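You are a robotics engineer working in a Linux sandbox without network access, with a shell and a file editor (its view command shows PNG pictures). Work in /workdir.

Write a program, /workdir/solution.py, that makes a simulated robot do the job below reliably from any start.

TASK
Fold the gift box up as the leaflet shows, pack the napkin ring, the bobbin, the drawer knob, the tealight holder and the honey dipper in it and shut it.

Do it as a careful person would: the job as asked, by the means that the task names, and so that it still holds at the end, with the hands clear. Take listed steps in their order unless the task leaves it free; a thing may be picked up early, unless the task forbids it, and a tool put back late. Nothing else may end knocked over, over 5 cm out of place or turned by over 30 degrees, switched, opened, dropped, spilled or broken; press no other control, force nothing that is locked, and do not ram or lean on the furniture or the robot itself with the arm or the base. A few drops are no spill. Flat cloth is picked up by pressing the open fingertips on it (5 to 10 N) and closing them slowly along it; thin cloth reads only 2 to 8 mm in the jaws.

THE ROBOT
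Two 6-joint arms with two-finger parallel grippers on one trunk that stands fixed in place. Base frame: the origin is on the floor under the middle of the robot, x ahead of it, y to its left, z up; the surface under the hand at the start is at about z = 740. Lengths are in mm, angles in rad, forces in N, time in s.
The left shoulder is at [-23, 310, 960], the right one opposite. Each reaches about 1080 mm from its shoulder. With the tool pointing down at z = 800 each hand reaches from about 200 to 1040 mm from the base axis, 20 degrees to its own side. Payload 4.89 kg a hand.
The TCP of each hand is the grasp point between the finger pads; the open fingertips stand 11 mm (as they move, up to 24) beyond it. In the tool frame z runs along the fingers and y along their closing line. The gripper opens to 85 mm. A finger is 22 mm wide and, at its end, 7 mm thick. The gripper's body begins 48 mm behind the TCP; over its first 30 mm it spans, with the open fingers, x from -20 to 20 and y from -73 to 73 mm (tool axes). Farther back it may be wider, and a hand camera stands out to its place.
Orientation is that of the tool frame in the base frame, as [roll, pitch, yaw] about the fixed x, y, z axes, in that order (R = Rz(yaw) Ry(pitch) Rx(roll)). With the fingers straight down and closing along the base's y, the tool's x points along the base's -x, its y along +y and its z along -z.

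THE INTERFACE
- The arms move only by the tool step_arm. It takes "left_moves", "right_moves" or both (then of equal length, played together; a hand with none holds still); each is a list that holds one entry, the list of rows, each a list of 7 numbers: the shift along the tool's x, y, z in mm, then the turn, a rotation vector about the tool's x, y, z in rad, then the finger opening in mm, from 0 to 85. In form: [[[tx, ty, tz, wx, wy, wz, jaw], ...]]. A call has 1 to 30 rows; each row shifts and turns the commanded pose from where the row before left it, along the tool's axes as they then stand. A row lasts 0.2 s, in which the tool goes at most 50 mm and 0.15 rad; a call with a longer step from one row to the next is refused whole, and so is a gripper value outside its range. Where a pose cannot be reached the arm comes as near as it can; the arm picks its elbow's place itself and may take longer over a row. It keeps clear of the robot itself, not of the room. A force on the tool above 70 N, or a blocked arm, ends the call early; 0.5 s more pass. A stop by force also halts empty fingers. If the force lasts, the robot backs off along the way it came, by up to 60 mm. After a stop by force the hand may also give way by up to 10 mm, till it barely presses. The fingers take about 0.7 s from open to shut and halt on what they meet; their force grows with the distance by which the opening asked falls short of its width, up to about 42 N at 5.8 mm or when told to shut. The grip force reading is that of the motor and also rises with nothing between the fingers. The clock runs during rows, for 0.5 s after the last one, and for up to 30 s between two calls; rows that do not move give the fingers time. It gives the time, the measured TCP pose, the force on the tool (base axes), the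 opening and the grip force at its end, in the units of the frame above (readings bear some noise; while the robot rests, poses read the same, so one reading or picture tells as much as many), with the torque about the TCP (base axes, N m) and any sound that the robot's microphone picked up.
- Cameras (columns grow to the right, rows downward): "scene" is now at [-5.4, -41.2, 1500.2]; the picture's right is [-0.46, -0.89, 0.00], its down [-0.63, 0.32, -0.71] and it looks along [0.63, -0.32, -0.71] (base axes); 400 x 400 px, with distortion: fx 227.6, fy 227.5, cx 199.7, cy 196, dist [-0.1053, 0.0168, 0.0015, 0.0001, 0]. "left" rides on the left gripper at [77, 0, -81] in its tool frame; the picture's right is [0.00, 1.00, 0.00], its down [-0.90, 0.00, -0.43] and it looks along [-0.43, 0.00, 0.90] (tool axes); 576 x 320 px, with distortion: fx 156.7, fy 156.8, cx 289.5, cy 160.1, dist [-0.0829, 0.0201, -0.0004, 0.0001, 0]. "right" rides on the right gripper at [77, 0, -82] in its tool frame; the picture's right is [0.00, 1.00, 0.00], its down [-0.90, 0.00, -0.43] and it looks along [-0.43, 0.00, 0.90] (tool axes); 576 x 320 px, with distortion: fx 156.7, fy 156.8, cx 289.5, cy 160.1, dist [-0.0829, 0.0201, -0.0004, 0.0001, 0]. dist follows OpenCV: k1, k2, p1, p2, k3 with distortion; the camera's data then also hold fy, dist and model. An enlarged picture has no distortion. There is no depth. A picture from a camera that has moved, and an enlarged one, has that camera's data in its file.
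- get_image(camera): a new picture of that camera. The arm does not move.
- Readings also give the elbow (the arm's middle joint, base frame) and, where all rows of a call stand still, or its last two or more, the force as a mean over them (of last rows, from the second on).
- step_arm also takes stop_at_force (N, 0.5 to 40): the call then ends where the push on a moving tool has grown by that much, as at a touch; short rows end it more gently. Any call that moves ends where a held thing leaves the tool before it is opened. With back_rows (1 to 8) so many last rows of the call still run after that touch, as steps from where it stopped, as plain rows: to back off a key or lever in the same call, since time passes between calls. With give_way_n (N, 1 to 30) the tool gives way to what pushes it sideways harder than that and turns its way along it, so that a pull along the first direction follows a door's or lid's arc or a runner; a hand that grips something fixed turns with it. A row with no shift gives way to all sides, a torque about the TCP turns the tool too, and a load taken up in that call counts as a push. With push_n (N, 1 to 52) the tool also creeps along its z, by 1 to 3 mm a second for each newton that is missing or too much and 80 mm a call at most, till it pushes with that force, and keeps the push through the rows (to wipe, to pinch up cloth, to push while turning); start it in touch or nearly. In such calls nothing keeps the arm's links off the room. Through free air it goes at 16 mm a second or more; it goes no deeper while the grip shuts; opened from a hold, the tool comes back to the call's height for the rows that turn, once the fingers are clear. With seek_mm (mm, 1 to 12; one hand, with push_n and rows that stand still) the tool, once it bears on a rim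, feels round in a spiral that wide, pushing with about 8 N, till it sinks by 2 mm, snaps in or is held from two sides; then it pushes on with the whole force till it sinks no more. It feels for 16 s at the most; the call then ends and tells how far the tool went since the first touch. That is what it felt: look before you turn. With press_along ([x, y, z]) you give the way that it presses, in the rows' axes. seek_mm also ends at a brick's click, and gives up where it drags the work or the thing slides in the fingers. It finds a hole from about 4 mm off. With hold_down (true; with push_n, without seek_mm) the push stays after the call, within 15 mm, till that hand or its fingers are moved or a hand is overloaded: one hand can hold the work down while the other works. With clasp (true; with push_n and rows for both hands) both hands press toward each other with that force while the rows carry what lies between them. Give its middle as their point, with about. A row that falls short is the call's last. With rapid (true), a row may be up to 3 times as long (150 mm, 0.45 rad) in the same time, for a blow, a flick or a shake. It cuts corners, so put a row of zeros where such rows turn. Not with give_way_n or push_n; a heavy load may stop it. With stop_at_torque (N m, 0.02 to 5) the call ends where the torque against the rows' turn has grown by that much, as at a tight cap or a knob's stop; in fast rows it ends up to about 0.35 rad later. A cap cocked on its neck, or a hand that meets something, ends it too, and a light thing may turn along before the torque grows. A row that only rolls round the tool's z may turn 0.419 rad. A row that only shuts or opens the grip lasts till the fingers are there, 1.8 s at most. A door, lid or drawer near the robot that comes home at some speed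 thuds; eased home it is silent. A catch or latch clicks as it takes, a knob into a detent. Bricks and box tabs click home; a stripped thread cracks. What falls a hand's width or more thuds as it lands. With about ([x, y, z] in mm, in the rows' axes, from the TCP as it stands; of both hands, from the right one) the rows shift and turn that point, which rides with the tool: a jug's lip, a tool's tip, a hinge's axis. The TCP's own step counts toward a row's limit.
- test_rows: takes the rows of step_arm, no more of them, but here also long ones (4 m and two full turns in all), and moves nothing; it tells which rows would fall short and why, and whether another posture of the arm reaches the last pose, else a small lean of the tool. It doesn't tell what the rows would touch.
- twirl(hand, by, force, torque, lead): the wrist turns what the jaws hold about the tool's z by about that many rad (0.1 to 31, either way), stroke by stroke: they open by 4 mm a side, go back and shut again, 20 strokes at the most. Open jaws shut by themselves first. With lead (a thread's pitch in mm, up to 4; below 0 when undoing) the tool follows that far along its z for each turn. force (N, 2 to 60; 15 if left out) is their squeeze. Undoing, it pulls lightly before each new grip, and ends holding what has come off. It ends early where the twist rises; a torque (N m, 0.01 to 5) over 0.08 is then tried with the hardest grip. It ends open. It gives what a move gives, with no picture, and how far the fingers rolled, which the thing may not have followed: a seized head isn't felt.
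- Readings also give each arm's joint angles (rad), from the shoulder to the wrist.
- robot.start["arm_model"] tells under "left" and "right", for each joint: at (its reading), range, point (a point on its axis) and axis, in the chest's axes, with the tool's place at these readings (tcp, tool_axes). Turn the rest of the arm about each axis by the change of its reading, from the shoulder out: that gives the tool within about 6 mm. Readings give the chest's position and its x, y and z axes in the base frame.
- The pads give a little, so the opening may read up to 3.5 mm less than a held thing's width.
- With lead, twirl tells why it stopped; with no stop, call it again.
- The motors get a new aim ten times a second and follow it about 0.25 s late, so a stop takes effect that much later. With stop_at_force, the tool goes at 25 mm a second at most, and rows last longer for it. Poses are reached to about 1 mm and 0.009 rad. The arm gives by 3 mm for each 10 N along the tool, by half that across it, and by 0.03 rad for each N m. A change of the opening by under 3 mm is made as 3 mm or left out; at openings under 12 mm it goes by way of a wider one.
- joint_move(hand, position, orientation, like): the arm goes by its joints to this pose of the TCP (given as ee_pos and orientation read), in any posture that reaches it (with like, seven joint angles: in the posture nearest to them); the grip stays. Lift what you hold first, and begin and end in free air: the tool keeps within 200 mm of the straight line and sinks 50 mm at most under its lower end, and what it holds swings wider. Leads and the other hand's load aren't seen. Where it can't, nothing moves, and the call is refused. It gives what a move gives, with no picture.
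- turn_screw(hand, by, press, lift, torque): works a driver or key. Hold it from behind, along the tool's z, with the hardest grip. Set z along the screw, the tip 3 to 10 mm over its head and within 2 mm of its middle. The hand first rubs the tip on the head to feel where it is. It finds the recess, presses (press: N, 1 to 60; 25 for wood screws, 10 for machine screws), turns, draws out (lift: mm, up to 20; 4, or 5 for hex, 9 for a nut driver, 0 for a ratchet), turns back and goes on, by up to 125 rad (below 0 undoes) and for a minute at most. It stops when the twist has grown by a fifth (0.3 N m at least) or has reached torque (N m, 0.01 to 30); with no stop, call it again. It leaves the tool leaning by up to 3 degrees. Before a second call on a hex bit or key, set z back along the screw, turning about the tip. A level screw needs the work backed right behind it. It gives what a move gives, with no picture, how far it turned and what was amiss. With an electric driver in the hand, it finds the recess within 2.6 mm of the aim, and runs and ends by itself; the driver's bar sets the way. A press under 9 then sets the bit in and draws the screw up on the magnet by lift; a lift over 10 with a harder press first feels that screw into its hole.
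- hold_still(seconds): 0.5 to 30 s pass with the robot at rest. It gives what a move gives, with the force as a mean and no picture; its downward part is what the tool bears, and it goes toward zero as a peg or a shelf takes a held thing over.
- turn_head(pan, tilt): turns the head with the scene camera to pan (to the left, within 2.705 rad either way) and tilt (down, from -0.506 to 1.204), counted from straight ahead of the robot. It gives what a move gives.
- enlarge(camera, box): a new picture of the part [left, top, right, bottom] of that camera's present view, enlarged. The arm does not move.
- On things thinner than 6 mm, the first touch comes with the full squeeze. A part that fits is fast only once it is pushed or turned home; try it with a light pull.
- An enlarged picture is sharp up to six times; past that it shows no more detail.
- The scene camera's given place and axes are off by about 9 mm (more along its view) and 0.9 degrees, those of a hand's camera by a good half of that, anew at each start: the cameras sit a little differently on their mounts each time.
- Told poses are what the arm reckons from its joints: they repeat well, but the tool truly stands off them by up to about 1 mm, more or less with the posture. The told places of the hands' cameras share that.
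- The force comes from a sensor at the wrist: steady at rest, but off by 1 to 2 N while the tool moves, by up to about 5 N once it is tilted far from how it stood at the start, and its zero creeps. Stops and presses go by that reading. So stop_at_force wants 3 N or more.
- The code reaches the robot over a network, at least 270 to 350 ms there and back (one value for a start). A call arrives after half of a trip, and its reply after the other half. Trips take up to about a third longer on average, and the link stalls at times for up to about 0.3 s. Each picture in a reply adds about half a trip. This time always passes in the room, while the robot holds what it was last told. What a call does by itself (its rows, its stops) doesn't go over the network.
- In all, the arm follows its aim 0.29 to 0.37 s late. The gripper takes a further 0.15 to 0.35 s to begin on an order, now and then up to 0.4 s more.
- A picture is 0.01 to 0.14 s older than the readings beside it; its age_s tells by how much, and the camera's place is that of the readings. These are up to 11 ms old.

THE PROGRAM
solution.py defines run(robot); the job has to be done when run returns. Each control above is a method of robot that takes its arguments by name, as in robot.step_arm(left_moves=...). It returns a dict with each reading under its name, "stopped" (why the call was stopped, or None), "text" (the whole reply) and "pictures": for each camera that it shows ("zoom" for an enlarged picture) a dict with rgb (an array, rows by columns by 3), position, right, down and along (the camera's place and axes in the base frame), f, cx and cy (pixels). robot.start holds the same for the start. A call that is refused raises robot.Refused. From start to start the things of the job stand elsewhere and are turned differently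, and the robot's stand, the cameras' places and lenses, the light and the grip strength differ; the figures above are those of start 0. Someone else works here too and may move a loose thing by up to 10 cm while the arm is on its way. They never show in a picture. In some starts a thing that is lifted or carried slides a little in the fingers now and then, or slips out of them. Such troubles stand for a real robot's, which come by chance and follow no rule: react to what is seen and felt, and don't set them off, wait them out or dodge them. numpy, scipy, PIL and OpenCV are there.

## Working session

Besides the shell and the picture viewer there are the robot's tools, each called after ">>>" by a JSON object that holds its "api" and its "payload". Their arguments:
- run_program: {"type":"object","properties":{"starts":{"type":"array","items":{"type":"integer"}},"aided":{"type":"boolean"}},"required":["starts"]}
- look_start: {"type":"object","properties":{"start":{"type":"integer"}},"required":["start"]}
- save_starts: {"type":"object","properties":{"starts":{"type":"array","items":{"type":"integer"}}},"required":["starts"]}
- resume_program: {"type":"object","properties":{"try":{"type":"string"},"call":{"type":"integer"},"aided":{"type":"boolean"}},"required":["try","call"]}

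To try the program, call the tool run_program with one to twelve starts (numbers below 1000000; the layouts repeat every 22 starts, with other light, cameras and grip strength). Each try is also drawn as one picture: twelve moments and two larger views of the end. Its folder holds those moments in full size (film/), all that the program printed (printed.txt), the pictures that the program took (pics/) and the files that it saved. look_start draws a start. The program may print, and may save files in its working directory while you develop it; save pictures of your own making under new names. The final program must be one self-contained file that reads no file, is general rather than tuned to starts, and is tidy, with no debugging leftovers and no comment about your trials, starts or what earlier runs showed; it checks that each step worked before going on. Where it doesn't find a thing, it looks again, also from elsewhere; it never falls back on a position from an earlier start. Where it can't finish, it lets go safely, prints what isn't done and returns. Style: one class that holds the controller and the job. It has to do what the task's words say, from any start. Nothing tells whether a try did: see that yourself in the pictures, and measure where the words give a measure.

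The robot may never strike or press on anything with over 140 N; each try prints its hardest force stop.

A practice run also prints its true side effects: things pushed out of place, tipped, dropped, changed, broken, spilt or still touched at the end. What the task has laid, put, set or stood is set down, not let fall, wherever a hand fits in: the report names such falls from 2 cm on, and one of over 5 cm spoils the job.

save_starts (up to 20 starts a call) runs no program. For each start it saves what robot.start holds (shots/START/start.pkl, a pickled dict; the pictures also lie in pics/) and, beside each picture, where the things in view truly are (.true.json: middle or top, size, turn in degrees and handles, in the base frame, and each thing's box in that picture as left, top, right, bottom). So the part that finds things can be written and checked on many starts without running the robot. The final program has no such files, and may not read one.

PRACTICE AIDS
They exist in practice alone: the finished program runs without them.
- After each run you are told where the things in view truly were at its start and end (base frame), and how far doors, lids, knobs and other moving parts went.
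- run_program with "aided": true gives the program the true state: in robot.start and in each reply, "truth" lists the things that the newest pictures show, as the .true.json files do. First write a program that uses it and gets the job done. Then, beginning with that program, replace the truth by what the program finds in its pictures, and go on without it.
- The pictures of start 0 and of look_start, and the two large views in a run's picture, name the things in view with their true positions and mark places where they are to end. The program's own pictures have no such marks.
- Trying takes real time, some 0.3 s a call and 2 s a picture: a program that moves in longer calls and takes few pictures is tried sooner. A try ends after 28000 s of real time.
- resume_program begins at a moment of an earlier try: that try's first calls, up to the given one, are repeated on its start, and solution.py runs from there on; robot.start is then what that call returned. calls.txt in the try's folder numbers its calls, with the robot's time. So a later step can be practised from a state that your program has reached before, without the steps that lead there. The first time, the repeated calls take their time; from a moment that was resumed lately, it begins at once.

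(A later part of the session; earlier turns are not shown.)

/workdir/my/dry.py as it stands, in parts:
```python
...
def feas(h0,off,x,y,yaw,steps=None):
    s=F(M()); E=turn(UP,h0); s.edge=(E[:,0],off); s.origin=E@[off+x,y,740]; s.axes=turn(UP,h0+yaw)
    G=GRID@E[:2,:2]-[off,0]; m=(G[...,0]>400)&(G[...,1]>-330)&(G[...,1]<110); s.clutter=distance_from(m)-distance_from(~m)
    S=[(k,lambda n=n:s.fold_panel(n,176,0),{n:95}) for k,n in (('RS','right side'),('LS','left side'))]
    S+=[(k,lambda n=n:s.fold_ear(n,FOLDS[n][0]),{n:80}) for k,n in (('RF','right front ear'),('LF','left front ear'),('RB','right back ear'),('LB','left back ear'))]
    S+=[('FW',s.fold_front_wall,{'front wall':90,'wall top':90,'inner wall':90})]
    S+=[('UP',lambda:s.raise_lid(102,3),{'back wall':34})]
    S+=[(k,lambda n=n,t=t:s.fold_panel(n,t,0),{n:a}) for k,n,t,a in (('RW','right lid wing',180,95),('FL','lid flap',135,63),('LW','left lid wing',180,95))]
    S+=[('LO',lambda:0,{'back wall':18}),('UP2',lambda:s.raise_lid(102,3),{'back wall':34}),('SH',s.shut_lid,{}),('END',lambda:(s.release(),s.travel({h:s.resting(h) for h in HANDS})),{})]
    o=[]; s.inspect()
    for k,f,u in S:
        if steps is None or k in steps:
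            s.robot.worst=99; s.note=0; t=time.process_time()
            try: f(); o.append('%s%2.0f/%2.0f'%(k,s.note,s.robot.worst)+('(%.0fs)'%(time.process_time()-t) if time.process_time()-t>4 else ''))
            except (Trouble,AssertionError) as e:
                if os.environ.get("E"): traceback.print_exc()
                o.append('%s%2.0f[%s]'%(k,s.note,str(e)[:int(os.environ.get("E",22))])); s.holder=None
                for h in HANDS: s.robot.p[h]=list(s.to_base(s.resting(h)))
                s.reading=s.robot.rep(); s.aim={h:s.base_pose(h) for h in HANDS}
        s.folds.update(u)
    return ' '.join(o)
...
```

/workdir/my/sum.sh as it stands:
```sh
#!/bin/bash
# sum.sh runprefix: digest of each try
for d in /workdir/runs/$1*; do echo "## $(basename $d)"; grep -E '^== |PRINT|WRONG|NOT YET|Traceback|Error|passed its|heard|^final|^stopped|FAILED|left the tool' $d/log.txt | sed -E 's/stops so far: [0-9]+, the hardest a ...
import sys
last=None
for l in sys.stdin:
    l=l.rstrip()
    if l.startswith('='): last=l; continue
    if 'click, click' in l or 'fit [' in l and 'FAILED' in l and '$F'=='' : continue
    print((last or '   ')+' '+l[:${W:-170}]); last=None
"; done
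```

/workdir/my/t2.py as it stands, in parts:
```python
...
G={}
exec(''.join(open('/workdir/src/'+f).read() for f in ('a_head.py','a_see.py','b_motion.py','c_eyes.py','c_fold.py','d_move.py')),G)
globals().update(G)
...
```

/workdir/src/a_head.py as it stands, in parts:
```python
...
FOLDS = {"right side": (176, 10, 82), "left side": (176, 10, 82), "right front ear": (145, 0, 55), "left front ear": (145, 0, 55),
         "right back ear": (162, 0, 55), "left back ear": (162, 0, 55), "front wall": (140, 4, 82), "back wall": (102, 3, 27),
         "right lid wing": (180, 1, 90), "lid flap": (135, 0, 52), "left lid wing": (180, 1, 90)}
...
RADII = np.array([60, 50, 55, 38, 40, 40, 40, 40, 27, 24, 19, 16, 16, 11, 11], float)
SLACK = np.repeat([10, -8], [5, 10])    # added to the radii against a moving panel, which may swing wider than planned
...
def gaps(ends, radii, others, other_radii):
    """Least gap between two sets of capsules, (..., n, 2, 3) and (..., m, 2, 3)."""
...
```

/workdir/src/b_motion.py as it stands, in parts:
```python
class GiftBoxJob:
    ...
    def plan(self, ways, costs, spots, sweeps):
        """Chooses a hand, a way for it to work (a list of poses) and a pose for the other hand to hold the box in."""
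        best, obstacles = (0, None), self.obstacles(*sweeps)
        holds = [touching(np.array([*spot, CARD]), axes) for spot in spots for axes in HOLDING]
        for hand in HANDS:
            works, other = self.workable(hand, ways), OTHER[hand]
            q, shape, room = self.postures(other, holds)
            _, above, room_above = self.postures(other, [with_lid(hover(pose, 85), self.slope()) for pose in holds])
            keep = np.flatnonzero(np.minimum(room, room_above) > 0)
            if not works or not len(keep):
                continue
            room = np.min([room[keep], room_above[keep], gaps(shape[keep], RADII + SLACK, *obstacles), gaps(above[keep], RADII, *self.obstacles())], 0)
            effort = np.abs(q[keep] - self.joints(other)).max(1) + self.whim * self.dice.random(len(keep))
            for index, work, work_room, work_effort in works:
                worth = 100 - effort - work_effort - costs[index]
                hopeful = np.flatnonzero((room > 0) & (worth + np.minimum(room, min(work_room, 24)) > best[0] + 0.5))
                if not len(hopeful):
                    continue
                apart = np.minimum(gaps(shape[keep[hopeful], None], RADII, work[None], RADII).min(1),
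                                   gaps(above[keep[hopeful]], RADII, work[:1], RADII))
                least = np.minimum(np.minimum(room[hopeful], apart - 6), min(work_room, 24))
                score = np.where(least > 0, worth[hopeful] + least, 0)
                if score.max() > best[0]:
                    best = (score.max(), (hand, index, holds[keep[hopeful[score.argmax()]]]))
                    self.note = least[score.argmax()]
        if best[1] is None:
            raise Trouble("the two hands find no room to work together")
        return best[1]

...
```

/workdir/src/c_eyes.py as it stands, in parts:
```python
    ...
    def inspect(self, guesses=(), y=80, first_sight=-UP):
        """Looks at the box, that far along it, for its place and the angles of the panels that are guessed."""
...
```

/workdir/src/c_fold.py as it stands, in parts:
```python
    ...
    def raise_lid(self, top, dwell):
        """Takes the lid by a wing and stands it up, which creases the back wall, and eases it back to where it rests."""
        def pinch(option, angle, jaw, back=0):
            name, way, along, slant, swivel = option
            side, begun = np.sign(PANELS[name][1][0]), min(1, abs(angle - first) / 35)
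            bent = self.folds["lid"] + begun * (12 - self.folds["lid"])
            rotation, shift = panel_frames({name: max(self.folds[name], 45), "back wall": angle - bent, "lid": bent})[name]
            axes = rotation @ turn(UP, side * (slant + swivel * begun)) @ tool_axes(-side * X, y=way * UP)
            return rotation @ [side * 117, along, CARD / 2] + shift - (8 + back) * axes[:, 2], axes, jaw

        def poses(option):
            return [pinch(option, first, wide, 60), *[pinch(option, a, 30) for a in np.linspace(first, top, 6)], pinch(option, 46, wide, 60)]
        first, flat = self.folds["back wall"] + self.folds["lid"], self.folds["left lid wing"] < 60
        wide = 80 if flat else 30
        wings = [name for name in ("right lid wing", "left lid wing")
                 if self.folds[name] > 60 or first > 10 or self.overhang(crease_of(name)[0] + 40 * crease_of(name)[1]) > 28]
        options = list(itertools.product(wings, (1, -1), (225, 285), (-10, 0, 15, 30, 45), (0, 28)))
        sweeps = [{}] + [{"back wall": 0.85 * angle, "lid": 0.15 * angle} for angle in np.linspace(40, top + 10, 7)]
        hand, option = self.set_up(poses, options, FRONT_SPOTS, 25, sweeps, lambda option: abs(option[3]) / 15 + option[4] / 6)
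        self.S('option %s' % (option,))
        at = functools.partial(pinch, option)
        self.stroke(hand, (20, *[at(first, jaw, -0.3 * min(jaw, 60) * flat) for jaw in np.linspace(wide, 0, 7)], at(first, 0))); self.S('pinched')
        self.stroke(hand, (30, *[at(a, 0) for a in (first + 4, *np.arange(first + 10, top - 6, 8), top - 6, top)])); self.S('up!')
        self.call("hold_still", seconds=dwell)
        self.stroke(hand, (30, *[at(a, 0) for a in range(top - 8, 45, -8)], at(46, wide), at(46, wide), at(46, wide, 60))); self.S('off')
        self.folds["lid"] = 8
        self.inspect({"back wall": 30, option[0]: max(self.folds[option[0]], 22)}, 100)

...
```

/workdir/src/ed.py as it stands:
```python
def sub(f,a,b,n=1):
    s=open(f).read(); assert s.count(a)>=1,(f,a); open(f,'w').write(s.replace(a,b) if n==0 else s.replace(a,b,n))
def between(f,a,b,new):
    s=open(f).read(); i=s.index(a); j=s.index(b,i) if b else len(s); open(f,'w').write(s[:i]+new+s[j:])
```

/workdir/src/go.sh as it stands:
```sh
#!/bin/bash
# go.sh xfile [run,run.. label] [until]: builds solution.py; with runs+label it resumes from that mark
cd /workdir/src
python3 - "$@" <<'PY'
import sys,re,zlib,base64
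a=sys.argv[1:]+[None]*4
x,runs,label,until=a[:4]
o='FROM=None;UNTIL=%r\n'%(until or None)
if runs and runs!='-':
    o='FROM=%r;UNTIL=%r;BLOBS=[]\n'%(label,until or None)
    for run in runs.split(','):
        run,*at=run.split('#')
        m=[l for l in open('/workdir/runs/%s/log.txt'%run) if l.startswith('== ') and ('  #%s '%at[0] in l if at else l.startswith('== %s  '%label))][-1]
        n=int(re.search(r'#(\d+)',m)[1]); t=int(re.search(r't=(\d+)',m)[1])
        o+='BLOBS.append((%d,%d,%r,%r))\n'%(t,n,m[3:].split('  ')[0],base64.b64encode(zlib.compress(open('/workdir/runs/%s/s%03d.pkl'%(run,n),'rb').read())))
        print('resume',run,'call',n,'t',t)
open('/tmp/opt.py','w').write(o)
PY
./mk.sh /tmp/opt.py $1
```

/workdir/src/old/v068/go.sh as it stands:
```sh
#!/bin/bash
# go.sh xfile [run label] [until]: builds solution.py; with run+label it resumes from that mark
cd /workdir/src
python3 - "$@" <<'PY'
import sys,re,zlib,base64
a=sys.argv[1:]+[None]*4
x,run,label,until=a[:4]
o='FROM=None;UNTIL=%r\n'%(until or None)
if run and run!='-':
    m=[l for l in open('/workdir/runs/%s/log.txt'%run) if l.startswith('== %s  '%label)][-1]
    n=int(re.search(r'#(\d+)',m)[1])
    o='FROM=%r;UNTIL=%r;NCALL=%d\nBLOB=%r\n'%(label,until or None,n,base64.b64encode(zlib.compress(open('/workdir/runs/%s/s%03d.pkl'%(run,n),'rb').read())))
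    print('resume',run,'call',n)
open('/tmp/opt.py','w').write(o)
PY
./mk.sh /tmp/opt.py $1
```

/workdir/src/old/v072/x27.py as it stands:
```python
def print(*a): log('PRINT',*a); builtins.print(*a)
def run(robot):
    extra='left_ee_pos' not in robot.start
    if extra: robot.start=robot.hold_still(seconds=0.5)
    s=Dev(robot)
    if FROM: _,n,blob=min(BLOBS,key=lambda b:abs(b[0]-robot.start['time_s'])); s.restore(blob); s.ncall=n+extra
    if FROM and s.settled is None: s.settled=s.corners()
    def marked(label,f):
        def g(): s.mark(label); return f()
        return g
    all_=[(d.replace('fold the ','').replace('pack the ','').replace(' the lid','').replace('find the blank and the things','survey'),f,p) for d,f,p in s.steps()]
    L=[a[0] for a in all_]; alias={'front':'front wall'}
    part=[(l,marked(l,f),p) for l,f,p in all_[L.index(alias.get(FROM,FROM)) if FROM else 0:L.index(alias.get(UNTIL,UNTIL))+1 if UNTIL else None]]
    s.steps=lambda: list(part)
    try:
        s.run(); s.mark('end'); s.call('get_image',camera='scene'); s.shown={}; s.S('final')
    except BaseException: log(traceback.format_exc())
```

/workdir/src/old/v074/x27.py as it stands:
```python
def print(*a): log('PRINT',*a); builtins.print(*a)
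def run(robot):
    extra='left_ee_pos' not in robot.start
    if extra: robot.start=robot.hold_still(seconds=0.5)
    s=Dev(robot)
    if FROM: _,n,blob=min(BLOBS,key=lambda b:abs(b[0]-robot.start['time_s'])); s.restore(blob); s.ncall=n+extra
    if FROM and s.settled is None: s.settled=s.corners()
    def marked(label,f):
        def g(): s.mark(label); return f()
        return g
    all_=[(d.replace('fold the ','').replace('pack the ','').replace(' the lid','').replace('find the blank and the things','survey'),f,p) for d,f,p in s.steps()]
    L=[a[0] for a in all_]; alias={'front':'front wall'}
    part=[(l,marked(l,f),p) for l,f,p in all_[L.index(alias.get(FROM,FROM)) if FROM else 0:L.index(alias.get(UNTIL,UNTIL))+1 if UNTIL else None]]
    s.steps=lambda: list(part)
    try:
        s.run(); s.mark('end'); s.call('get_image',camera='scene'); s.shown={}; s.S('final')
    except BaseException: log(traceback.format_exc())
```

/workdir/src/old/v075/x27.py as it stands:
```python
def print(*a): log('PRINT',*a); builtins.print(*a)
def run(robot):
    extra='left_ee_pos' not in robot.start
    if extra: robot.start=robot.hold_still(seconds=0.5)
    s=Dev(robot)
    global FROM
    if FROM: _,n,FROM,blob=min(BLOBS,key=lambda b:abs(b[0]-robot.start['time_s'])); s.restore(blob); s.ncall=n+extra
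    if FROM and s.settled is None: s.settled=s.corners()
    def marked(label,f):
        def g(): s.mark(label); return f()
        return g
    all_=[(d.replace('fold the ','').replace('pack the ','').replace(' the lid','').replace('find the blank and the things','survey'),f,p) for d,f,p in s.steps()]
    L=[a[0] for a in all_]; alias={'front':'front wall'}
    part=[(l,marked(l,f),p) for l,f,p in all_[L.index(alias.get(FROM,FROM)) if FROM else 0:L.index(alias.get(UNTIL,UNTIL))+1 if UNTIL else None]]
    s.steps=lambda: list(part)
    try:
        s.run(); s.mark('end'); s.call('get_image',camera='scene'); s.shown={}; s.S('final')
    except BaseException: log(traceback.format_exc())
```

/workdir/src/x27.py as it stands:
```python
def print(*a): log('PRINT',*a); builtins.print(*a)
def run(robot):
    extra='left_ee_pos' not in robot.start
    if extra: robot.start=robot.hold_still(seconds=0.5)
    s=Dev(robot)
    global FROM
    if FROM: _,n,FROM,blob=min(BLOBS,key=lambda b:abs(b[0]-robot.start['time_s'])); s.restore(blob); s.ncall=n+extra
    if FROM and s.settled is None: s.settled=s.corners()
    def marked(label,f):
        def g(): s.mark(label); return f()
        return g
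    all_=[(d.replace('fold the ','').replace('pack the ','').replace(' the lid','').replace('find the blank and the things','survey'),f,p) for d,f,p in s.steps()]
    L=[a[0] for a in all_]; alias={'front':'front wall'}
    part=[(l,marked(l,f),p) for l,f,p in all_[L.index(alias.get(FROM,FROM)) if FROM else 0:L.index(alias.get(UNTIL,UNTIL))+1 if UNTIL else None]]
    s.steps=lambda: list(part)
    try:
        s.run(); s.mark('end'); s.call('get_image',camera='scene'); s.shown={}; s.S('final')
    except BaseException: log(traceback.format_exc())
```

View /workdir/my/a.png

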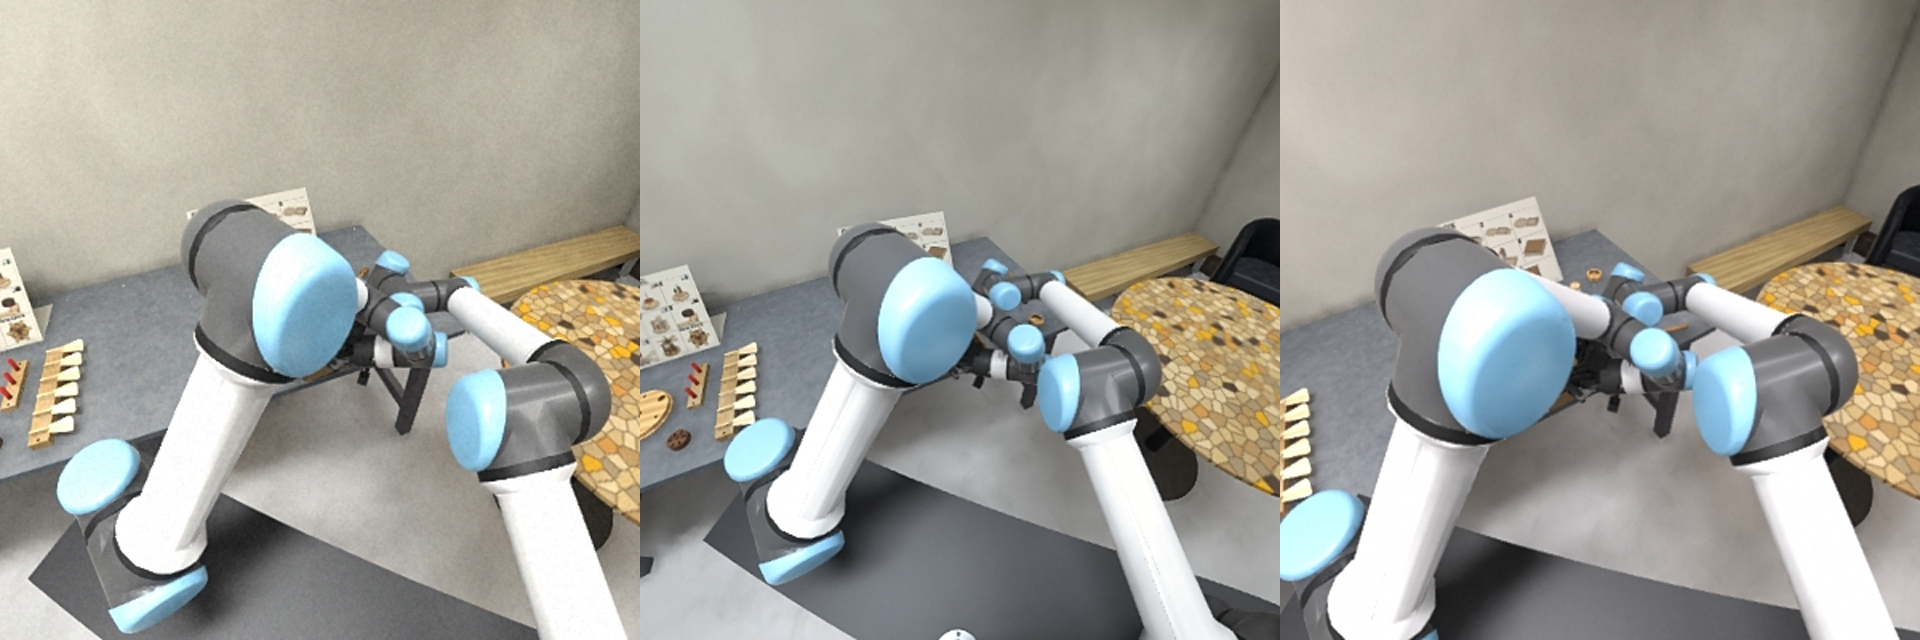

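```bash
cd /workdir; grep -c "meet the other" runs/07[2-7]*/log.txt | grep -v ':0'; grep -h "leant" runs/07[2-7]*/log.txt | sed -E 's/^ *! [0-9.]+ //' | cut -c1-80 | sort | uniq -c; cd src; python3 - <<'EOF'
from ed import *
sub('a_head.py','"back wall": (102, 3, 27)','"back wall": (94, 3, 27)')
sub('c_fold.py','bent = self.folds["lid"] + begun * (12 - self.folds["lid"])','bent = self.folds["lid"] + begun * (6 - self.folds["lid"])')
sub('c_fold.py','''        self.folds["lid"] = 8
        self.inspect({"back wall": 30, option[0]: max(self.folds[option[0]], 22)}, 100)''','''        self.folds[option[0]] = max(self.folds[option[0]], 22)
        self.inspect({"back wall": 33}, 100)''')
sub('b_motion.py','''                apart = np.minimum(gaps(shape[keep[hopeful], None], RADII, work[None], RADII).min(1),''','''                apart = np.minimum(gaps(shape[keep[hopeful], None], RADII + np.maximum(SLACK, 0), work[None], RADII + np.maximum(SLACK, 0)).min(1),''')
EOF
sed -i 's/s.raise_lid(102,3)/s.raise_lid(94,3)/g' ../my/dry.py; cd ../my; timeout 560 python3 dry.py "[(h,o,88,a,0) for h,o,a in ((0,465,-135),(45,520,-234),(45,572,-234),(45,622,-234))]"
```

```text
runs/072_start10/log.txt:1
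runs/072_start5/log.txt:1
runs/076_start1/log.txt:1
runs/077_start8/log.txt:1
      2 the left forearm leant on something, up to 14 N
      2 the left forearm leant on something, up to 15 N
      1 the left forearm leant on something, up to 7 N
(0, 465, 88, -135, 0) RS24/37 LS24/43 RF24/40 LF24/50 RB24/45 LB24/30 FW24/44 UP22/46 RW24/35 FL24/45 LW24/48 LO 0/99 UP224/30 SH 0/81 END 0/99 27s
(45, 520, 88, -234, 0) RS24/56 LS24/29 RF24/31 LF24/41 RB24/45 LB24/33 FW24/50 UP23/43 RW24/47 FL24/49 LW24/34 LO 0/99 UP223/29 SH 0/81 END 0/99 20s
(45, 572, 88, -234, 0) RS24/48 LS24/51 RF24/31 LF24/41 RB24/45 LB20/26 FW15/32 UP24/45 RW24/47 FL24/63 LW24/38 LO 0/99 UP223/29 SH 0/80 END 0/99 19s
(45, 622, 88, -234, 0) RS24/36 LS24/51 RF24/31 LF24/47 RB24/45 LB20/26 FW12/14 UP14/21 RW24/47 FL24/63 LW24/53 LO 0/99 UP223/29 SH 0/78 END 0/99 15s
```

```bash
cd /workdir/src; ./go.sh x27.py
```

```text
(no output)
```

>>> {"api": "run_program", "payload": {"starts": [10,8,4,12,1,0], "aided": true}}

```text
start 10: the program ran to its end; ended at 959 s after 353 calls; force stops 0; side effects: none; picture: runs/078_start10/film.png
truly, at the start (base frame, mm): gift box middle [576.0, 468.0, 742.0], turned 68.0 degrees; napkin ring middle [876.0, 293.0, 751.0], turned 143.0 degrees; gift box inside top [575.0, 468.0, 743.0], turned 68.0 degrees; bobbin middle [999.0, 379.0, 752.0], turned 4.0 degrees; drawer knob middle [972.0, 251.0, 752.0], turned -117.0 degrees; tealight holder middle [923.0, 178.0, 751.0], turned -179.0 degrees; honey dipper middle [822.0, 80.0, 751.0], turned 81.0 degrees; gift box back wall middle [460.0, 515.0, 742.0], turned to -0.1 degrees (shut 90.0, open 0.0); gift box left back ear middle [415.0, 404.0, 742.0], turned to -0.0 degrees (shut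 90.0, open 0.0); gift box left side middle [531.0, 356.0, 742.0], turned to -0.0 degrees (shut 90.0, open 0.0); gift box right back ear middle [506.0, 627.0, 742.0], turned to -0.0 degrees (shut 90.0, open 0.0); gift box right side middle [622.0, 579.0, 742.0], turned to -0.0 degrees (shut 90.0, open 0.0); gift box lid middle [348.0, 561.0, 741.0], turned to 0.1 degrees (shut 90.0, open 0.0); gift box front wall middle [693.0, 420.0, 742.0], turned to -0.0 degrees (shut 90.0, open 0.0); gift box left lid wing middle [303.0, 459.0, 741.0], turned to 0.0 degrees (shut 90.0, open 0.0); gift box left front ear middle [649.0, 308.0, 742.0], turned to -0.0 degrees (shut 90.0, open 0.0)
truly, at the end (base frame, mm): gift box middle [649.0, 296.0, 741.0], turned 46.0 degrees; napkin ring middle [667.0, 337.0, 754.0], turned 120.0 degrees; gift box inside top [648.0, 297.0, 743.0], turned 46.0 degrees; bobbin middle [662.0, 245.0, 755.0], turned -43.0 degrees; drawer knob middle [701.0, 296.0, 755.0], turned -128.0 degrees; honey dipper middle [606.0, 350.0, 754.0], turned -134.0 degrees; gift box back wall middle [575.0, 367.0, 766.0], turned to 87.5 degrees (shut 90.0, open 0.0)
truly, parts that move: gift box back wall turns from 90 (shut) to 0 (open) degrees: -0.1 at the start, -0.1 to 90.5 on the way, 87.5 at the end; gift box left back ear turns from 90 (shut) to 0 (open) degrees: -0 at the start, -76 to 157 on the way, 89.4 at the end; gift box left side turns from 90 (shut) to 0 (open) degrees: -0 at the start, -0 to 160 on the way, 89.3 at the end; gift box right back ear turns from 90 (shut) to 0 (open) degrees: -0 at the start, -78.9 to 161.3 on the way, 89.4 at the end; gift box right side turns from 90 (shut) to 0 (open) degrees: -0 at the start, -0 to 161.2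 on the way, 89.2 at the end; gift box lid turns from 90 (shut) to 0 (open) degrees: 0.1 at the start, -1.8 to 93.2 on the way, 93.2 at the end; gift box front wall turns from 90 (shut) to 0 (open) degrees: -0 at the start, -0 to 91 on the way, 89.4 at the end; gift box left lid wing turns from 90 (shut) to 0 (open) degrees: 0 at the start, 0 to 172 on the way, 97.2 at the end
Trying again: a hand could not reach its place.
The box is folded, packed and shut.

start 8: the program ran to its end; ended at 1088 s after 436 calls; force stops 0; side effects: none; picture: runs/078_start8/film.png
truly, at the start (base frame, mm): gift box middle [687.0, 411.0, 741.0], turned 38.0 degrees; napkin ring middle [1005.0, 265.0, 751.0], turned -43.0 degrees; gift box inside top [686.0, 412.0, 743.0], turned 38.0 degrees; bobbin middle [922.0, 261.0, 752.0], turned -74.0 degrees; drawer knob middle [920.0, 74.0, 752.0], turned -161.0 degrees; tealight holder middle [815.0, 15.0, 751.0], turned -86.0 degrees; honey dipper middle [1084.0, 185.0, 751.0], turned 48.0 degrees; gift box left back ear middle [515.0, 437.0, 741.0], turned to 0.0 degrees (shut 90.0, open 0.0); gift box left side middle [591.0, 337.0, 741.0], turned to 0.0 degrees (shut 90.0, open 0.0); gift box left lid wing middle [447.0, 541.0, 741.0], turned to 0.0 degrees (shut 90.0, open 0.0); gift box back wall middle [610.0, 510.0, 741.0], turned to -0.0 degrees (shut 90.0, open 0.0); gift box left front ear middle [669.0, 236.0, 741.0], turned to -0.0 degrees (shut 90.0, open 0.0); gift box lid middle [537.0, 606.0, 741.0], turned to 0.0 degrees (shut 90.0, open 0.0); gift box front wall middle [764.0, 311.0, 741.0], turned to -0.0 degrees (shut 90.0, open 0.0); gift box right back ear middle [706.0, 583.0,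 741.0], turned to 0.0 degrees (shut 90.0, open 0.0); gift box wall top middle [780.0, 289.0, 741.0], turned to 0.0 degrees (shut 90.0, open 0.0)
truly, at the end (base frame, mm): gift box middle [594.0, 270.0, 741.0], turned 46.0 degrees; gift box inside top [593.0, 272.0, 743.0], turned 46.0 degrees; bobbin middle [608.0, 214.0, 755.0], turned -118.0 degrees; tealight holder middle [564.0, 249.0, 754.0], turned -122.0 degrees; gift box back wall middle [520.0, 342.0, 766.0], turned to 87.4 degrees (shut 90.0, open 0.0)
truly, parts that move: gift box left back ear turns from 90 (shut) to 0 (open) degrees: 0 at the start, -73.2 to 161 on the way, 89.4 at the end; gift box left side turns from 90 (shut) to 0 (open) degrees: 0 at the start, 0 to 159.1 on the way, 90 at the end; gift box left lid wing turns from 90 (shut) to 0 (open) degrees: 0 at the start, 0 to 172 on the way, 95.8 at the end; gift box back wall turns from 90 (shut) to 0 (open) degrees: -0 at the start, -0 to 90.5 on the way, 87.4 at the end; gift box left front ear turns from 90 (shut) to 0 (open) degrees: -0 at the start, -73.2 to 139.9 on the way, 89.6 at the end; gift box lid turns from 90 (shut) to 0 (open) degrees: 0 at the start, -1.7 to 92.8 on the way, 92.8 at the end; gift box front wall turns from 90 (shut) to 0 (open) degrees: -0 at the start, -0 to 90.5 on the way, 89.4 at the end; gift box right back ear turns from 90 (shut) to 0 (open) degrees: 0 at the start, -78.9 to 158.1 on the way, 89.4 at the end
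Trying again: a panel could not be lifted off the table.
Trying again: a panel could not be lifted off the table.
Trying again: a panel could not be lifted off the table.
Trying again: a panel could not be lifted off the table.
The box is folded, packed and shut.

start 4: the program ran to its end; ended at 858 s after 327 calls; force stops 0; side effects: none; picture: runs/078_start4/film.png
truly, at the start (base frame, mm): gift box middle [618.0, -180.0, 741.0], turned 22.0 degrees; napkin ring middle [668.0, -522.0, 751.0], turned -101.0 degrees; gift box inside top [617.0, -178.0, 743.0], turned 22.0 degrees; bobbin middle [820.0, -599.0, 752.0], turned 119.0 degrees; drawer knob middle [853.0, -504.0, 752.0], turned -8.0 degrees; tealight holder middle [693.0, -419.0, 751.0], turned -27.0 degrees; honey dipper middle [586.0, -500.0, 751.0], turned 117.0 degrees; gift box left back ear middle [459.0, -108.0, 741.0], turned to 0.0 degrees (shut 90.0, open 0.0); gift box left lid wing middle [421.0, 10.0, 741.0], turned to 0.0 degrees (shut 90.0, open 0.0); gift box back wall middle [571.0, -63.0, 741.0], turned to -0.0 degrees (shut 90.0, open 0.0); gift box lid middle [526.0, 49.0, 741.0], turned to 0.0 degrees (shut 90.0, open 0.0); gift box left side middle [506.0, -225.0, 741.0], turned to 0.0 degrees (shut 90.0, open 0.0); gift box right back ear middle [683.0, -18.0, 741.0], turned to 0.0 degrees (shut 90.0, open 0.0); gift box right lid wing middle [627.0, 93.0, 741.0], turned to 0.0 degrees (shut 90.0, open 0.0); gift box lid flap middle [482.0, 156.0, 741.0], turned to 0.0 degrees (shut 90.0, open 0.0); gift box right side middle [729.0, -135.0, 741.0], turned to 0.0 degrees (shut 90.0, open 0.0)
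truly, at the end (base frame, mm): gift box middle [576.0, -151.0, 741.0], turned 2.0 degrees; napkin ring middle [612.0, -140.0, 754.0], turned -24.0 degrees; gift box inside top [576.0, -149.0, 743.0], turned 2.0 degrees; bobbin middle [551.0, -203.0, 755.0], turned -119.0 degrees; tealight holder middle [529.0, -147.0, 754.0], turned 20.0 degrees; honey dipper middle [577.0, -84.0, 754.0], turned -179.0 degrees; vane middle [545.0, 483.0, 768.0], turned -90.0 degrees; vane middle [601.0, 483.0, 768.0], turned -90.0 degrees; vane hub middle [570.0, 655.0, 749.0], turned -90.0 degrees; vane middle [657.0, 483.0, 768.0], turned -90.0 degrees
truly, parts that move: gift box left back ear turns from 90 (shut) to 0 (open) degrees: 0 at the start, -74.4 to 162.2 on the way, 89.4 at the end; gift box left lid wing turns from 90 (shut) to 0 (open) degrees: 0 at the start, 0 to 172 on the way, 97.9 at the end; gift box back wall turns from 90 (shut) to 0 (open) degrees: -0 at the start, -0 to 90.5 on the way, 87.5 at the end; gift box lid turns from 90 (shut) to 0 (open) degrees: 0 at the start, -2.4 to 93.5 on the way, 93.5 at the end; gift box left side turns from 90 (shut) to 0 (open) degrees: 0 at the start, 0 to 159.5 on the way, 89.8 at the end; gift box right back ear turns from 90 (shut) to 0 (open) degrees: 0 at the start, -78.1 to 160.4 on the way, 89.4 at the end; gift box right lid wing turns from 90 (shut) to 0 (open) degrees: 0 at the start, 0 to 172 on the way, 96.9 at the end; gift box lid flap turns from 90 (shut) to 0 (open) degrees: 0 at the start, 0 to 131.2 on the way, 86.2 at the end
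Trying again: the box is not where it was.
The box is folded, packed and shut.

start 12: the program ran to its end; ended at 842 s after 322 calls; force stops 0; side effects: none; picture: runs/078_start12/film.png
truly, at the start (base frame, mm): gift box middle [692.0, 354.0, 741.0], turned 82.0 degrees; napkin ring middle [913.0, 176.0, 751.0], turned -137.0 degrees; gift box inside top [691.0, 354.0, 743.0], turned 82.0 degrees; bobbin middle [1064.0, 129.0, 752.0], turned 169.0 degrees; drawer knob middle [1000.0, 214.0, 752.0], turned -65.0 degrees; tealight holder middle [770.0, 136.0, 751.0], turned -68.0 degrees; honey dipper middle [847.0, 30.0, 751.0], turned 84.0 degrees; gift box back wall middle [568.0, 371.0, 741.0], turned to -0.0 degrees (shut 90.0, open 0.0); gift box lid middle [448.0, 388.0, 741.0], turned to 0.0 degrees (shut 90.0, open 0.0); gift box left back ear middle [552.0, 252.0, 741.0], turned to 0.0 degrees (shut 90.0, open 0.0); gift box left lid wing middle [430.0, 279.0, 741.0], turned to 0.0 degrees (shut 90.0, open 0.0); gift box right back ear middle [585.0, 491.0, 741.0], turned to 0.0 degrees (shut 90.0, open 0.0); gift box right lid wing middle [460.0, 498.0, 741.0], turned to 0.0 degrees (shut 90.0, open 0.0); gift box lid flap middle [334.0, 404.0, 741.0], turned to 0.0 degrees (shut 90.0, open 0.0); gift box left side middle [676.0, 235.0, 741.0], turned to 0.0 degrees (shut 90.0, open 0.0); gift box right side middle [709.0, 474.0, 741.0], turned to 0.0 degrees (shut 90.0, open 0.0)
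truly, at the end (base frame, mm): gift box middle [621.0, 259.0, 741.0], turned 45.0 degrees; napkin ring middle [639.0, 294.0, 754.0], turned -62.0 degrees; gift box inside top [619.0, 260.0, 743.0], turned 45.0 degrees; bobbin middle [633.0, 221.0, 755.0], turned -48.0 degrees; drawer knob middle [680.0, 251.0, 755.0], turned -65.0 degrees; honey dipper middle [574.0, 304.0, 754.0], turned 45.0 degrees
truly, parts that move: gift box back wall turns from 90 (shut) to 0 (open) degrees: -0 at the start, -0 to 90.5 on the way, 87.5 at the end; gift box lid turns from 90 (shut) to 0 (open) degrees: 0 at the start, -2.2 to 93.1 on the way, 93.1 at the end; gift box left back ear turns from 90 (shut) to 0 (open) degrees: 0 at the start, -75.7 to 159.2 on the way, 89.4 at the end; gift box left lid wing turns from 90 (shut) to 0 (open) degrees: 0 at the start, 0 to 172 on the way, 96.9 at the end; gift box right back ear turns from 90 (shut) to 0 (open) degrees: 0 at the start, -78.9 to 161 on the way, 89.5 at the end; gift box right lid wing turns from 90 (shut) to 0 (open) degrees: 0 at the start, 0 to 172 on the way, 97.1 at the end; gift box lid flap turns from 90 (shut) to 0 (open) degrees: 0 at the start, 0 to 131.1 on the way, 86.6 at the end; gift box left side turns from 90 (shut) to 0 (open) degrees: 0 at the start, 0 to 159.9 on the way, 90 at the end
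The box is folded, packed and shut.

start 1: the program ran to its end; ended at 1003 s after 402 calls; force stops 1, the hardest at 70 N; side effects: none; picture: runs/078_start1/film.png
truly, at the start (base frame, mm): gift box middle [645.0, 525.0, 742.0], turned 90.0 degrees; napkin ring middle [965.0, 378.0, 751.0], turned -121.0 degrees; gift box inside top [643.0, 525.0, 743.0], turned 90.0 degrees; bobbin middle [815.0, 161.0, 752.0], turned 18.0 degrees; drawer knob middle [1050.0, 190.0, 752.0], turned 20.0 degrees; tealight holder middle [887.0, 342.0, 751.0], turned -85.0 degrees; honey dipper middle [896.0, 135.0, 751.0], turned 70.0 degrees; gift box back wall middle [519.0, 526.0, 742.0], turned to -0.1 degrees (shut 90.0, open 0.0); gift box right back ear middle [520.0, 647.0, 742.0], turned to -0.0 degrees (shut 90.0, open 0.0); gift box lid middle [398.0, 527.0, 741.0], turned to 0.1 degrees (shut 90.0, open 0.0); gift box right lid wing middle [396.0, 638.0, 741.0], turned to 0.0 degrees (shut 90.0, open 0.0); gift box left back ear middle [519.0, 406.0, 742.0], turned to -0.0 degrees (shut 90.0, open 0.0); gift box right side middle [645.0, 646.0, 742.0], turned to -0.0 degrees (shut 90.0, open 0.0); gift box left lid wing middle [395.0, 416.0, 741.0], turned to 0.0 degrees (shut 90.0, open 0.0); gift box left side middle [644.0, 405.0, 742.0], turned to -0.0 degrees (shut 90.0, open 0.0); gift box lid flap middle [282.0, 527.0, 741.0], turned to -0.0 degrees (shut 90.0, open 0.0)
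truly, at the end (base frame, mm): gift box middle [678.0, 323.0, 741.0], turned 44.0 degrees; napkin ring middle [700.0, 366.0, 754.0], turned -118.0 degrees; gift box inside top [677.0, 324.0, 743.0], turned 44.0 degrees; bobbin middle [691.0, 274.0, 755.0], turned -73.0 degrees; tealight holder middle [636.0, 305.0, 754.0], turned -118.0 degrees; honey dipper middle [628.0, 370.0, 754.0], turned 43.0 degrees; gift box back wall middle [607.0, 398.0, 766.0], turned to 87.5 degrees (shut 90.0, open 0.0)
truly, parts that move: gift box back wall turns from 90 (shut) to 0 (open) degrees: -0.1 at the start, -0.1 to 90.5 on the way, 87.5 at the end; gift box right back ear turns from 90 (shut) to 0 (open) degrees: -0 at the start, -78.9 to 159.1 on the way, 89.4 at the end; gift box lid turns from 90 (shut) to 0 (open) degrees: 0.1 at the start, -2.1 to 93.3 on the way, 93.3 at the end; gift box right lid wing turns from 90 (shut) to 0 (open) degrees: 0 at the start, 0 to 172 on the way, 96.8 at the end; gift box left back ear turns from 90 (shut) to 0 (open) degrees: -0 at the start, -76 to 167.6 on the way, 89.4 at the end; gift box right side turns from 90 (shut) to 0 (open) degrees: -0 at the start, -0 to 161.1 on the way, 89.3 at the end; gift box left lid wing turns from 90 (shut) to 0 (open) degrees: 0 at the start, 0 to 171.7 on the way, 97.5 at the end; gift box left side turns from 90 (shut) to 0 (open) degrees: -0 at the start, -0 to 160 on the way, 90.3 at the end
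Trying again: a hand ran into something.
Trying again: the two hands find no room to work together.
Trying again: the two hands find no room to work together.
The box is folded, packed and shut.

start 0: the program ran to its end; ended at 1021 s after 420 calls; force stops 0; side effects: none; picture: runs/078_start0/film.png
truly, at the start (base frame, mm): gift box middle [631.0, -224.0, 742.0], turned 11.0 degrees; napkin ring middle [700.0, -628.0, 751.0], turned -143.0 degrees; gift box inside top [631.0, -222.0, 743.0], turned 11.0 degrees; bobbin middle [533.0, -509.0, 752.0], turned -94.0 degrees; drawer knob middle [722.0, -516.0, 752.0], turned 5.0 degrees; tealight holder middle [903.0, -484.0, 751.0], turned 19.0 degrees; honey dipper middle [893.0, -601.0, 751.0], turned 82.0 degrees; gift box left lid wing middle [474.0, 0.0, 741.0], turned to 0.0 degrees (shut 90.0, open 0.0); gift box left back ear middle [489.0, -124.0, 742.0], turned to -0.0 degrees (shut 90.0, open 0.0); gift box lid middle [584.0, 18.0, 741.0], turned to 0.1 degrees (shut 90.0, open 0.0); gift box back wall middle [607.0, -100.0, 742.0], turned to -0.1 degrees (shut 90.0, open 0.0); gift box left side middle [512.0, -247.0, 742.0], turned to -0.0 degrees (shut 90.0, open 0.0); gift box lid flap middle [561.0, 132.0, 741.0], turned to -0.0 degrees (shut 90.0, open 0.0); gift box left front ear middle [537.0, -372.0, 742.0], turned to -0.0 degrees (shut 90.0, open 0.0); gift box inner wall middle [666.0, -400.0, 742.0], turned to 0.0 degrees (shut 90.0, open 0.0); gift box right lid wing middle [692.0, 43.0, 741.0], turned to 0.0 degrees (shut 90.0, open 0.0)
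truly, at the end (base frame, mm): gift box middle [581.0, -246.0, 741.0], turned 3.0 degrees; napkin ring middle [623.0, -235.0, 754.0], turned -154.0 degrees; gift box inside top [580.0, -244.0, 743.0], turned 3.0 degrees; bobbin middle [554.0, -295.0, 755.0], turned 10.0 degrees; drawer knob middle [612.0, -289.0, 755.0], turned 71.0 degrees; tealight holder middle [532.0, -239.0, 754.0], turned 67.0 degrees; honey dipper middle [580.0, -174.0, 754.0], turned -177.0 degrees; vane middle [545.0, 433.0, 768.0], turned -90.0 degrees; vane hub middle [570.0, 605.0, 749.0], turned -90.0 degrees; vane middle [601.0, 433.0, 768.0], turned -90.0 degrees; gift box left front ear middle [520.0, -348.0, 765.0], turned to 89.6 degrees (shut 90.0, open 0.0); gift box lid flap middle [577.0, -185.0, 976.0], turned to 39.3 degrees (shut 90.0, open 0.0); gift box wall top middle [586.0, -344.0, 789.0], turned to 91.0 degrees (shut 90.0, open 0.0)
truly, parts that move: gift box left lid wing turns from 90 (shut) to 0 (open) degrees: 0 at the start, 0 to 171.6 on the way, 97 at the end; gift box left back ear turns from 90 (shut) to 0 (open) degrees: -0 at the start, -75.3 to 158.8 on the way, 88.4 at the end; gift box lid turns from 90 (shut) to 0 (open) degrees: 0.1 at the start, -1.6 to 90.3 on the way, 53.2 at the end; gift box back wall turns from 90 (shut) to 0 (open) degrees: -0.1 at the start, -0.1 to 90.5 on the way, 52.8 at the end; gift box left side turns from 90 (shut) to 0 (open) degrees: -0 at the start, -0 to 159.8 on the way, 91.6 at the end; gift box lid flap turns from 90 (shut) to 0 (open) degrees: -0 at the start, -0 to 130.8 on the way, 39.3 at the end; gift box left front ear turns from 90 (shut) to 0 (open) degrees: -0 at the start, -75.3 to 144.1 on the way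, 89.6 at the end; gift box inner wall turns from 90 (shut) to 0 (open) degrees: 0 at the start, 0 to 119.5 on the way, 88.2 at the end
Trying again: the flap does not go in behind the front wall.
Trying again: no hand can take the honey dipper to its place.
Trying again: not all the things are to be seen.
Trying again: the box is not where it was.
Trying again: not all the things are to be seen.
Trying again: not all the things are to be seen.
Not done: shut
```

```bash
cd /workdir; W=190 my/sum.sh 078; grep -h leant runs/078*/log.txt | cut -c1-100
```

```text
## 078_start0
=shut#281  ! 778.2 stopped in row 6 (left hand): the held thing left the tool
     WRONG {'lid': (3, 50.9)}
    NOT YET #307 788.4 L [-116.5 -0.3 191.7] F [ 3 -2 -1] j85 d[ 1. 25.2] -1.8 LBE=86 lid=51
=shut#307 PRINT Trying again: the flap does not go in behind the front wall.
     WRONG {'lid': (26, 53.2)}
    PRINT Trying again: no hand can take the honey dipper to its place.
     WRONG {'lid': (20, 53.2)}
=shut#346 PRINT Trying again: not all the things are to be seen.
     WRONG {'lid': (19, 53.2)}
    PRINT Trying again: the box is not where it was.
     WRONG {'lid': (20, 53.2)}
=shut#378 PRINT Trying again: not all the things are to be seen.
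     WRONG {'lid': (19, 53.2)}
=shut#399 PRINT Trying again: not all the things are to be seen.
    PRINT Not done: shut
=end#419 final #420 1020.1 d[ 1.6 -17.6] -0.8 LW=97 LBE=88 lid=53 BW=53 LS=92 flap=39 LFE=90 IW=88 RW=97 RBE=88 RS=92 FW=89 WT=91 RFE=90
## 078_start1
=right side#22  ! 72.0 stopped in row 1 (left hand): the force on the tool passed its limit at 70 N
    PRINT Trying again: a hand ran into something.
     ! 73.4 stopped in row 2 (left hand): the held thing left the tool
=back wall#229 PRINT Trying again: the two hands find no room to work together.
=back wall#232 PRINT Trying again: the two hands find no room to work together.
=shut#378  ! 985.0 stopped in row 4 (left hand): the held thing left the tool
    PRINT The box is folded, packed and shut.
=end#401 final #402 1002.9 d[-3.7 -1.7] 0.4 BW=88 RBE=89 lid=93 RW=97 LBE=89 RS=89 LW=98 LS=90 flap=86 FW=89 WT=92 IW=88 LFE=90 RFE=90
## 078_start10
=left lid wing#226 PRINT Trying again: a hand could not reach its place.
=shut#328  ! 938.5 stopped in row 5 (left hand): the held thing left the tool
    PRINT The box is folded, packed and shut.
=end#352 final #353 957.9 d[-4.6 -0.3] -0.1 BW=88 LBE=89 LS=89 RBE=89 RS=89 lid=93 FW=89 LW=97 LFE=90 RW=97 WT=90 IW=89 RFE=90 flap=86
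## 078_start12
=shut#299  ! 827.7 stopped in row 10 (left hand): the held thing left the tool
    PRINT The box is folded, packed and shut.
=end#321 final #322 841.2 d[-1.8 1.3] -0.0 BW=88 lid=93 LBE=89 LW=97 RBE=90 RW=97 flap=87 LS=90 RS=89 FW=89 WT=87 IW=92 LFE=90 RFE=90
## 078_start4
=right front ear#85  WRONG {'right front ear': (90, 74.1)}
=lid flap#191 PRINT Trying again: the box is not where it was.
     WRONG {'lid flap': (12, 0.0)}
=lid flap#196  WRONG {'lid flap': (13, 0.1)}
    NOT YET #205 555.6 d[0.4 0.4] -0.1 BW=30
=lid flap#205 NOT YET #216 590.0 d[-1.2 -0.2] -0.0 BW=30
=shut#303  ! 838.5 stopped in row 5 (left hand): the held thing left the tool
    PRINT The box is folded, packed and shut.
=end#326 final #327 856.9 d[0.2 1.1] 0.2 LBE=89 LW=98 BW=88 lid=94 LS=90 RBE=89 RW=97 flap=86 RS=90 FW=89 LFE=90 WT=95 IW=84 RFE=90
## 078_start8
=lid flap#196 PRINT Trying again: a panel could not be lifted off the table.
=lid flap#224 PRINT Trying again: a panel could not be lifted off the table.
=lid flap#261 PRINT Trying again: a panel could not be lifted off the table.
=lid flap#289 PRINT Trying again: a panel could not be lifted off the table.
=shut#412  ! 1069.1 stopped in row 5 (left hand): the held thing left the tool
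    PRINT The box is folded, packed and shut.
=end#435 final #436 1087.4 d[3.1 1.4] 0.1 LBE=89 LS=90 LW=96 BW=87 LFE=90 lid=93 FW=89 RBE=89 WT=87 RS=90 RW=97 IW=92 RFE=90 flap=87
```

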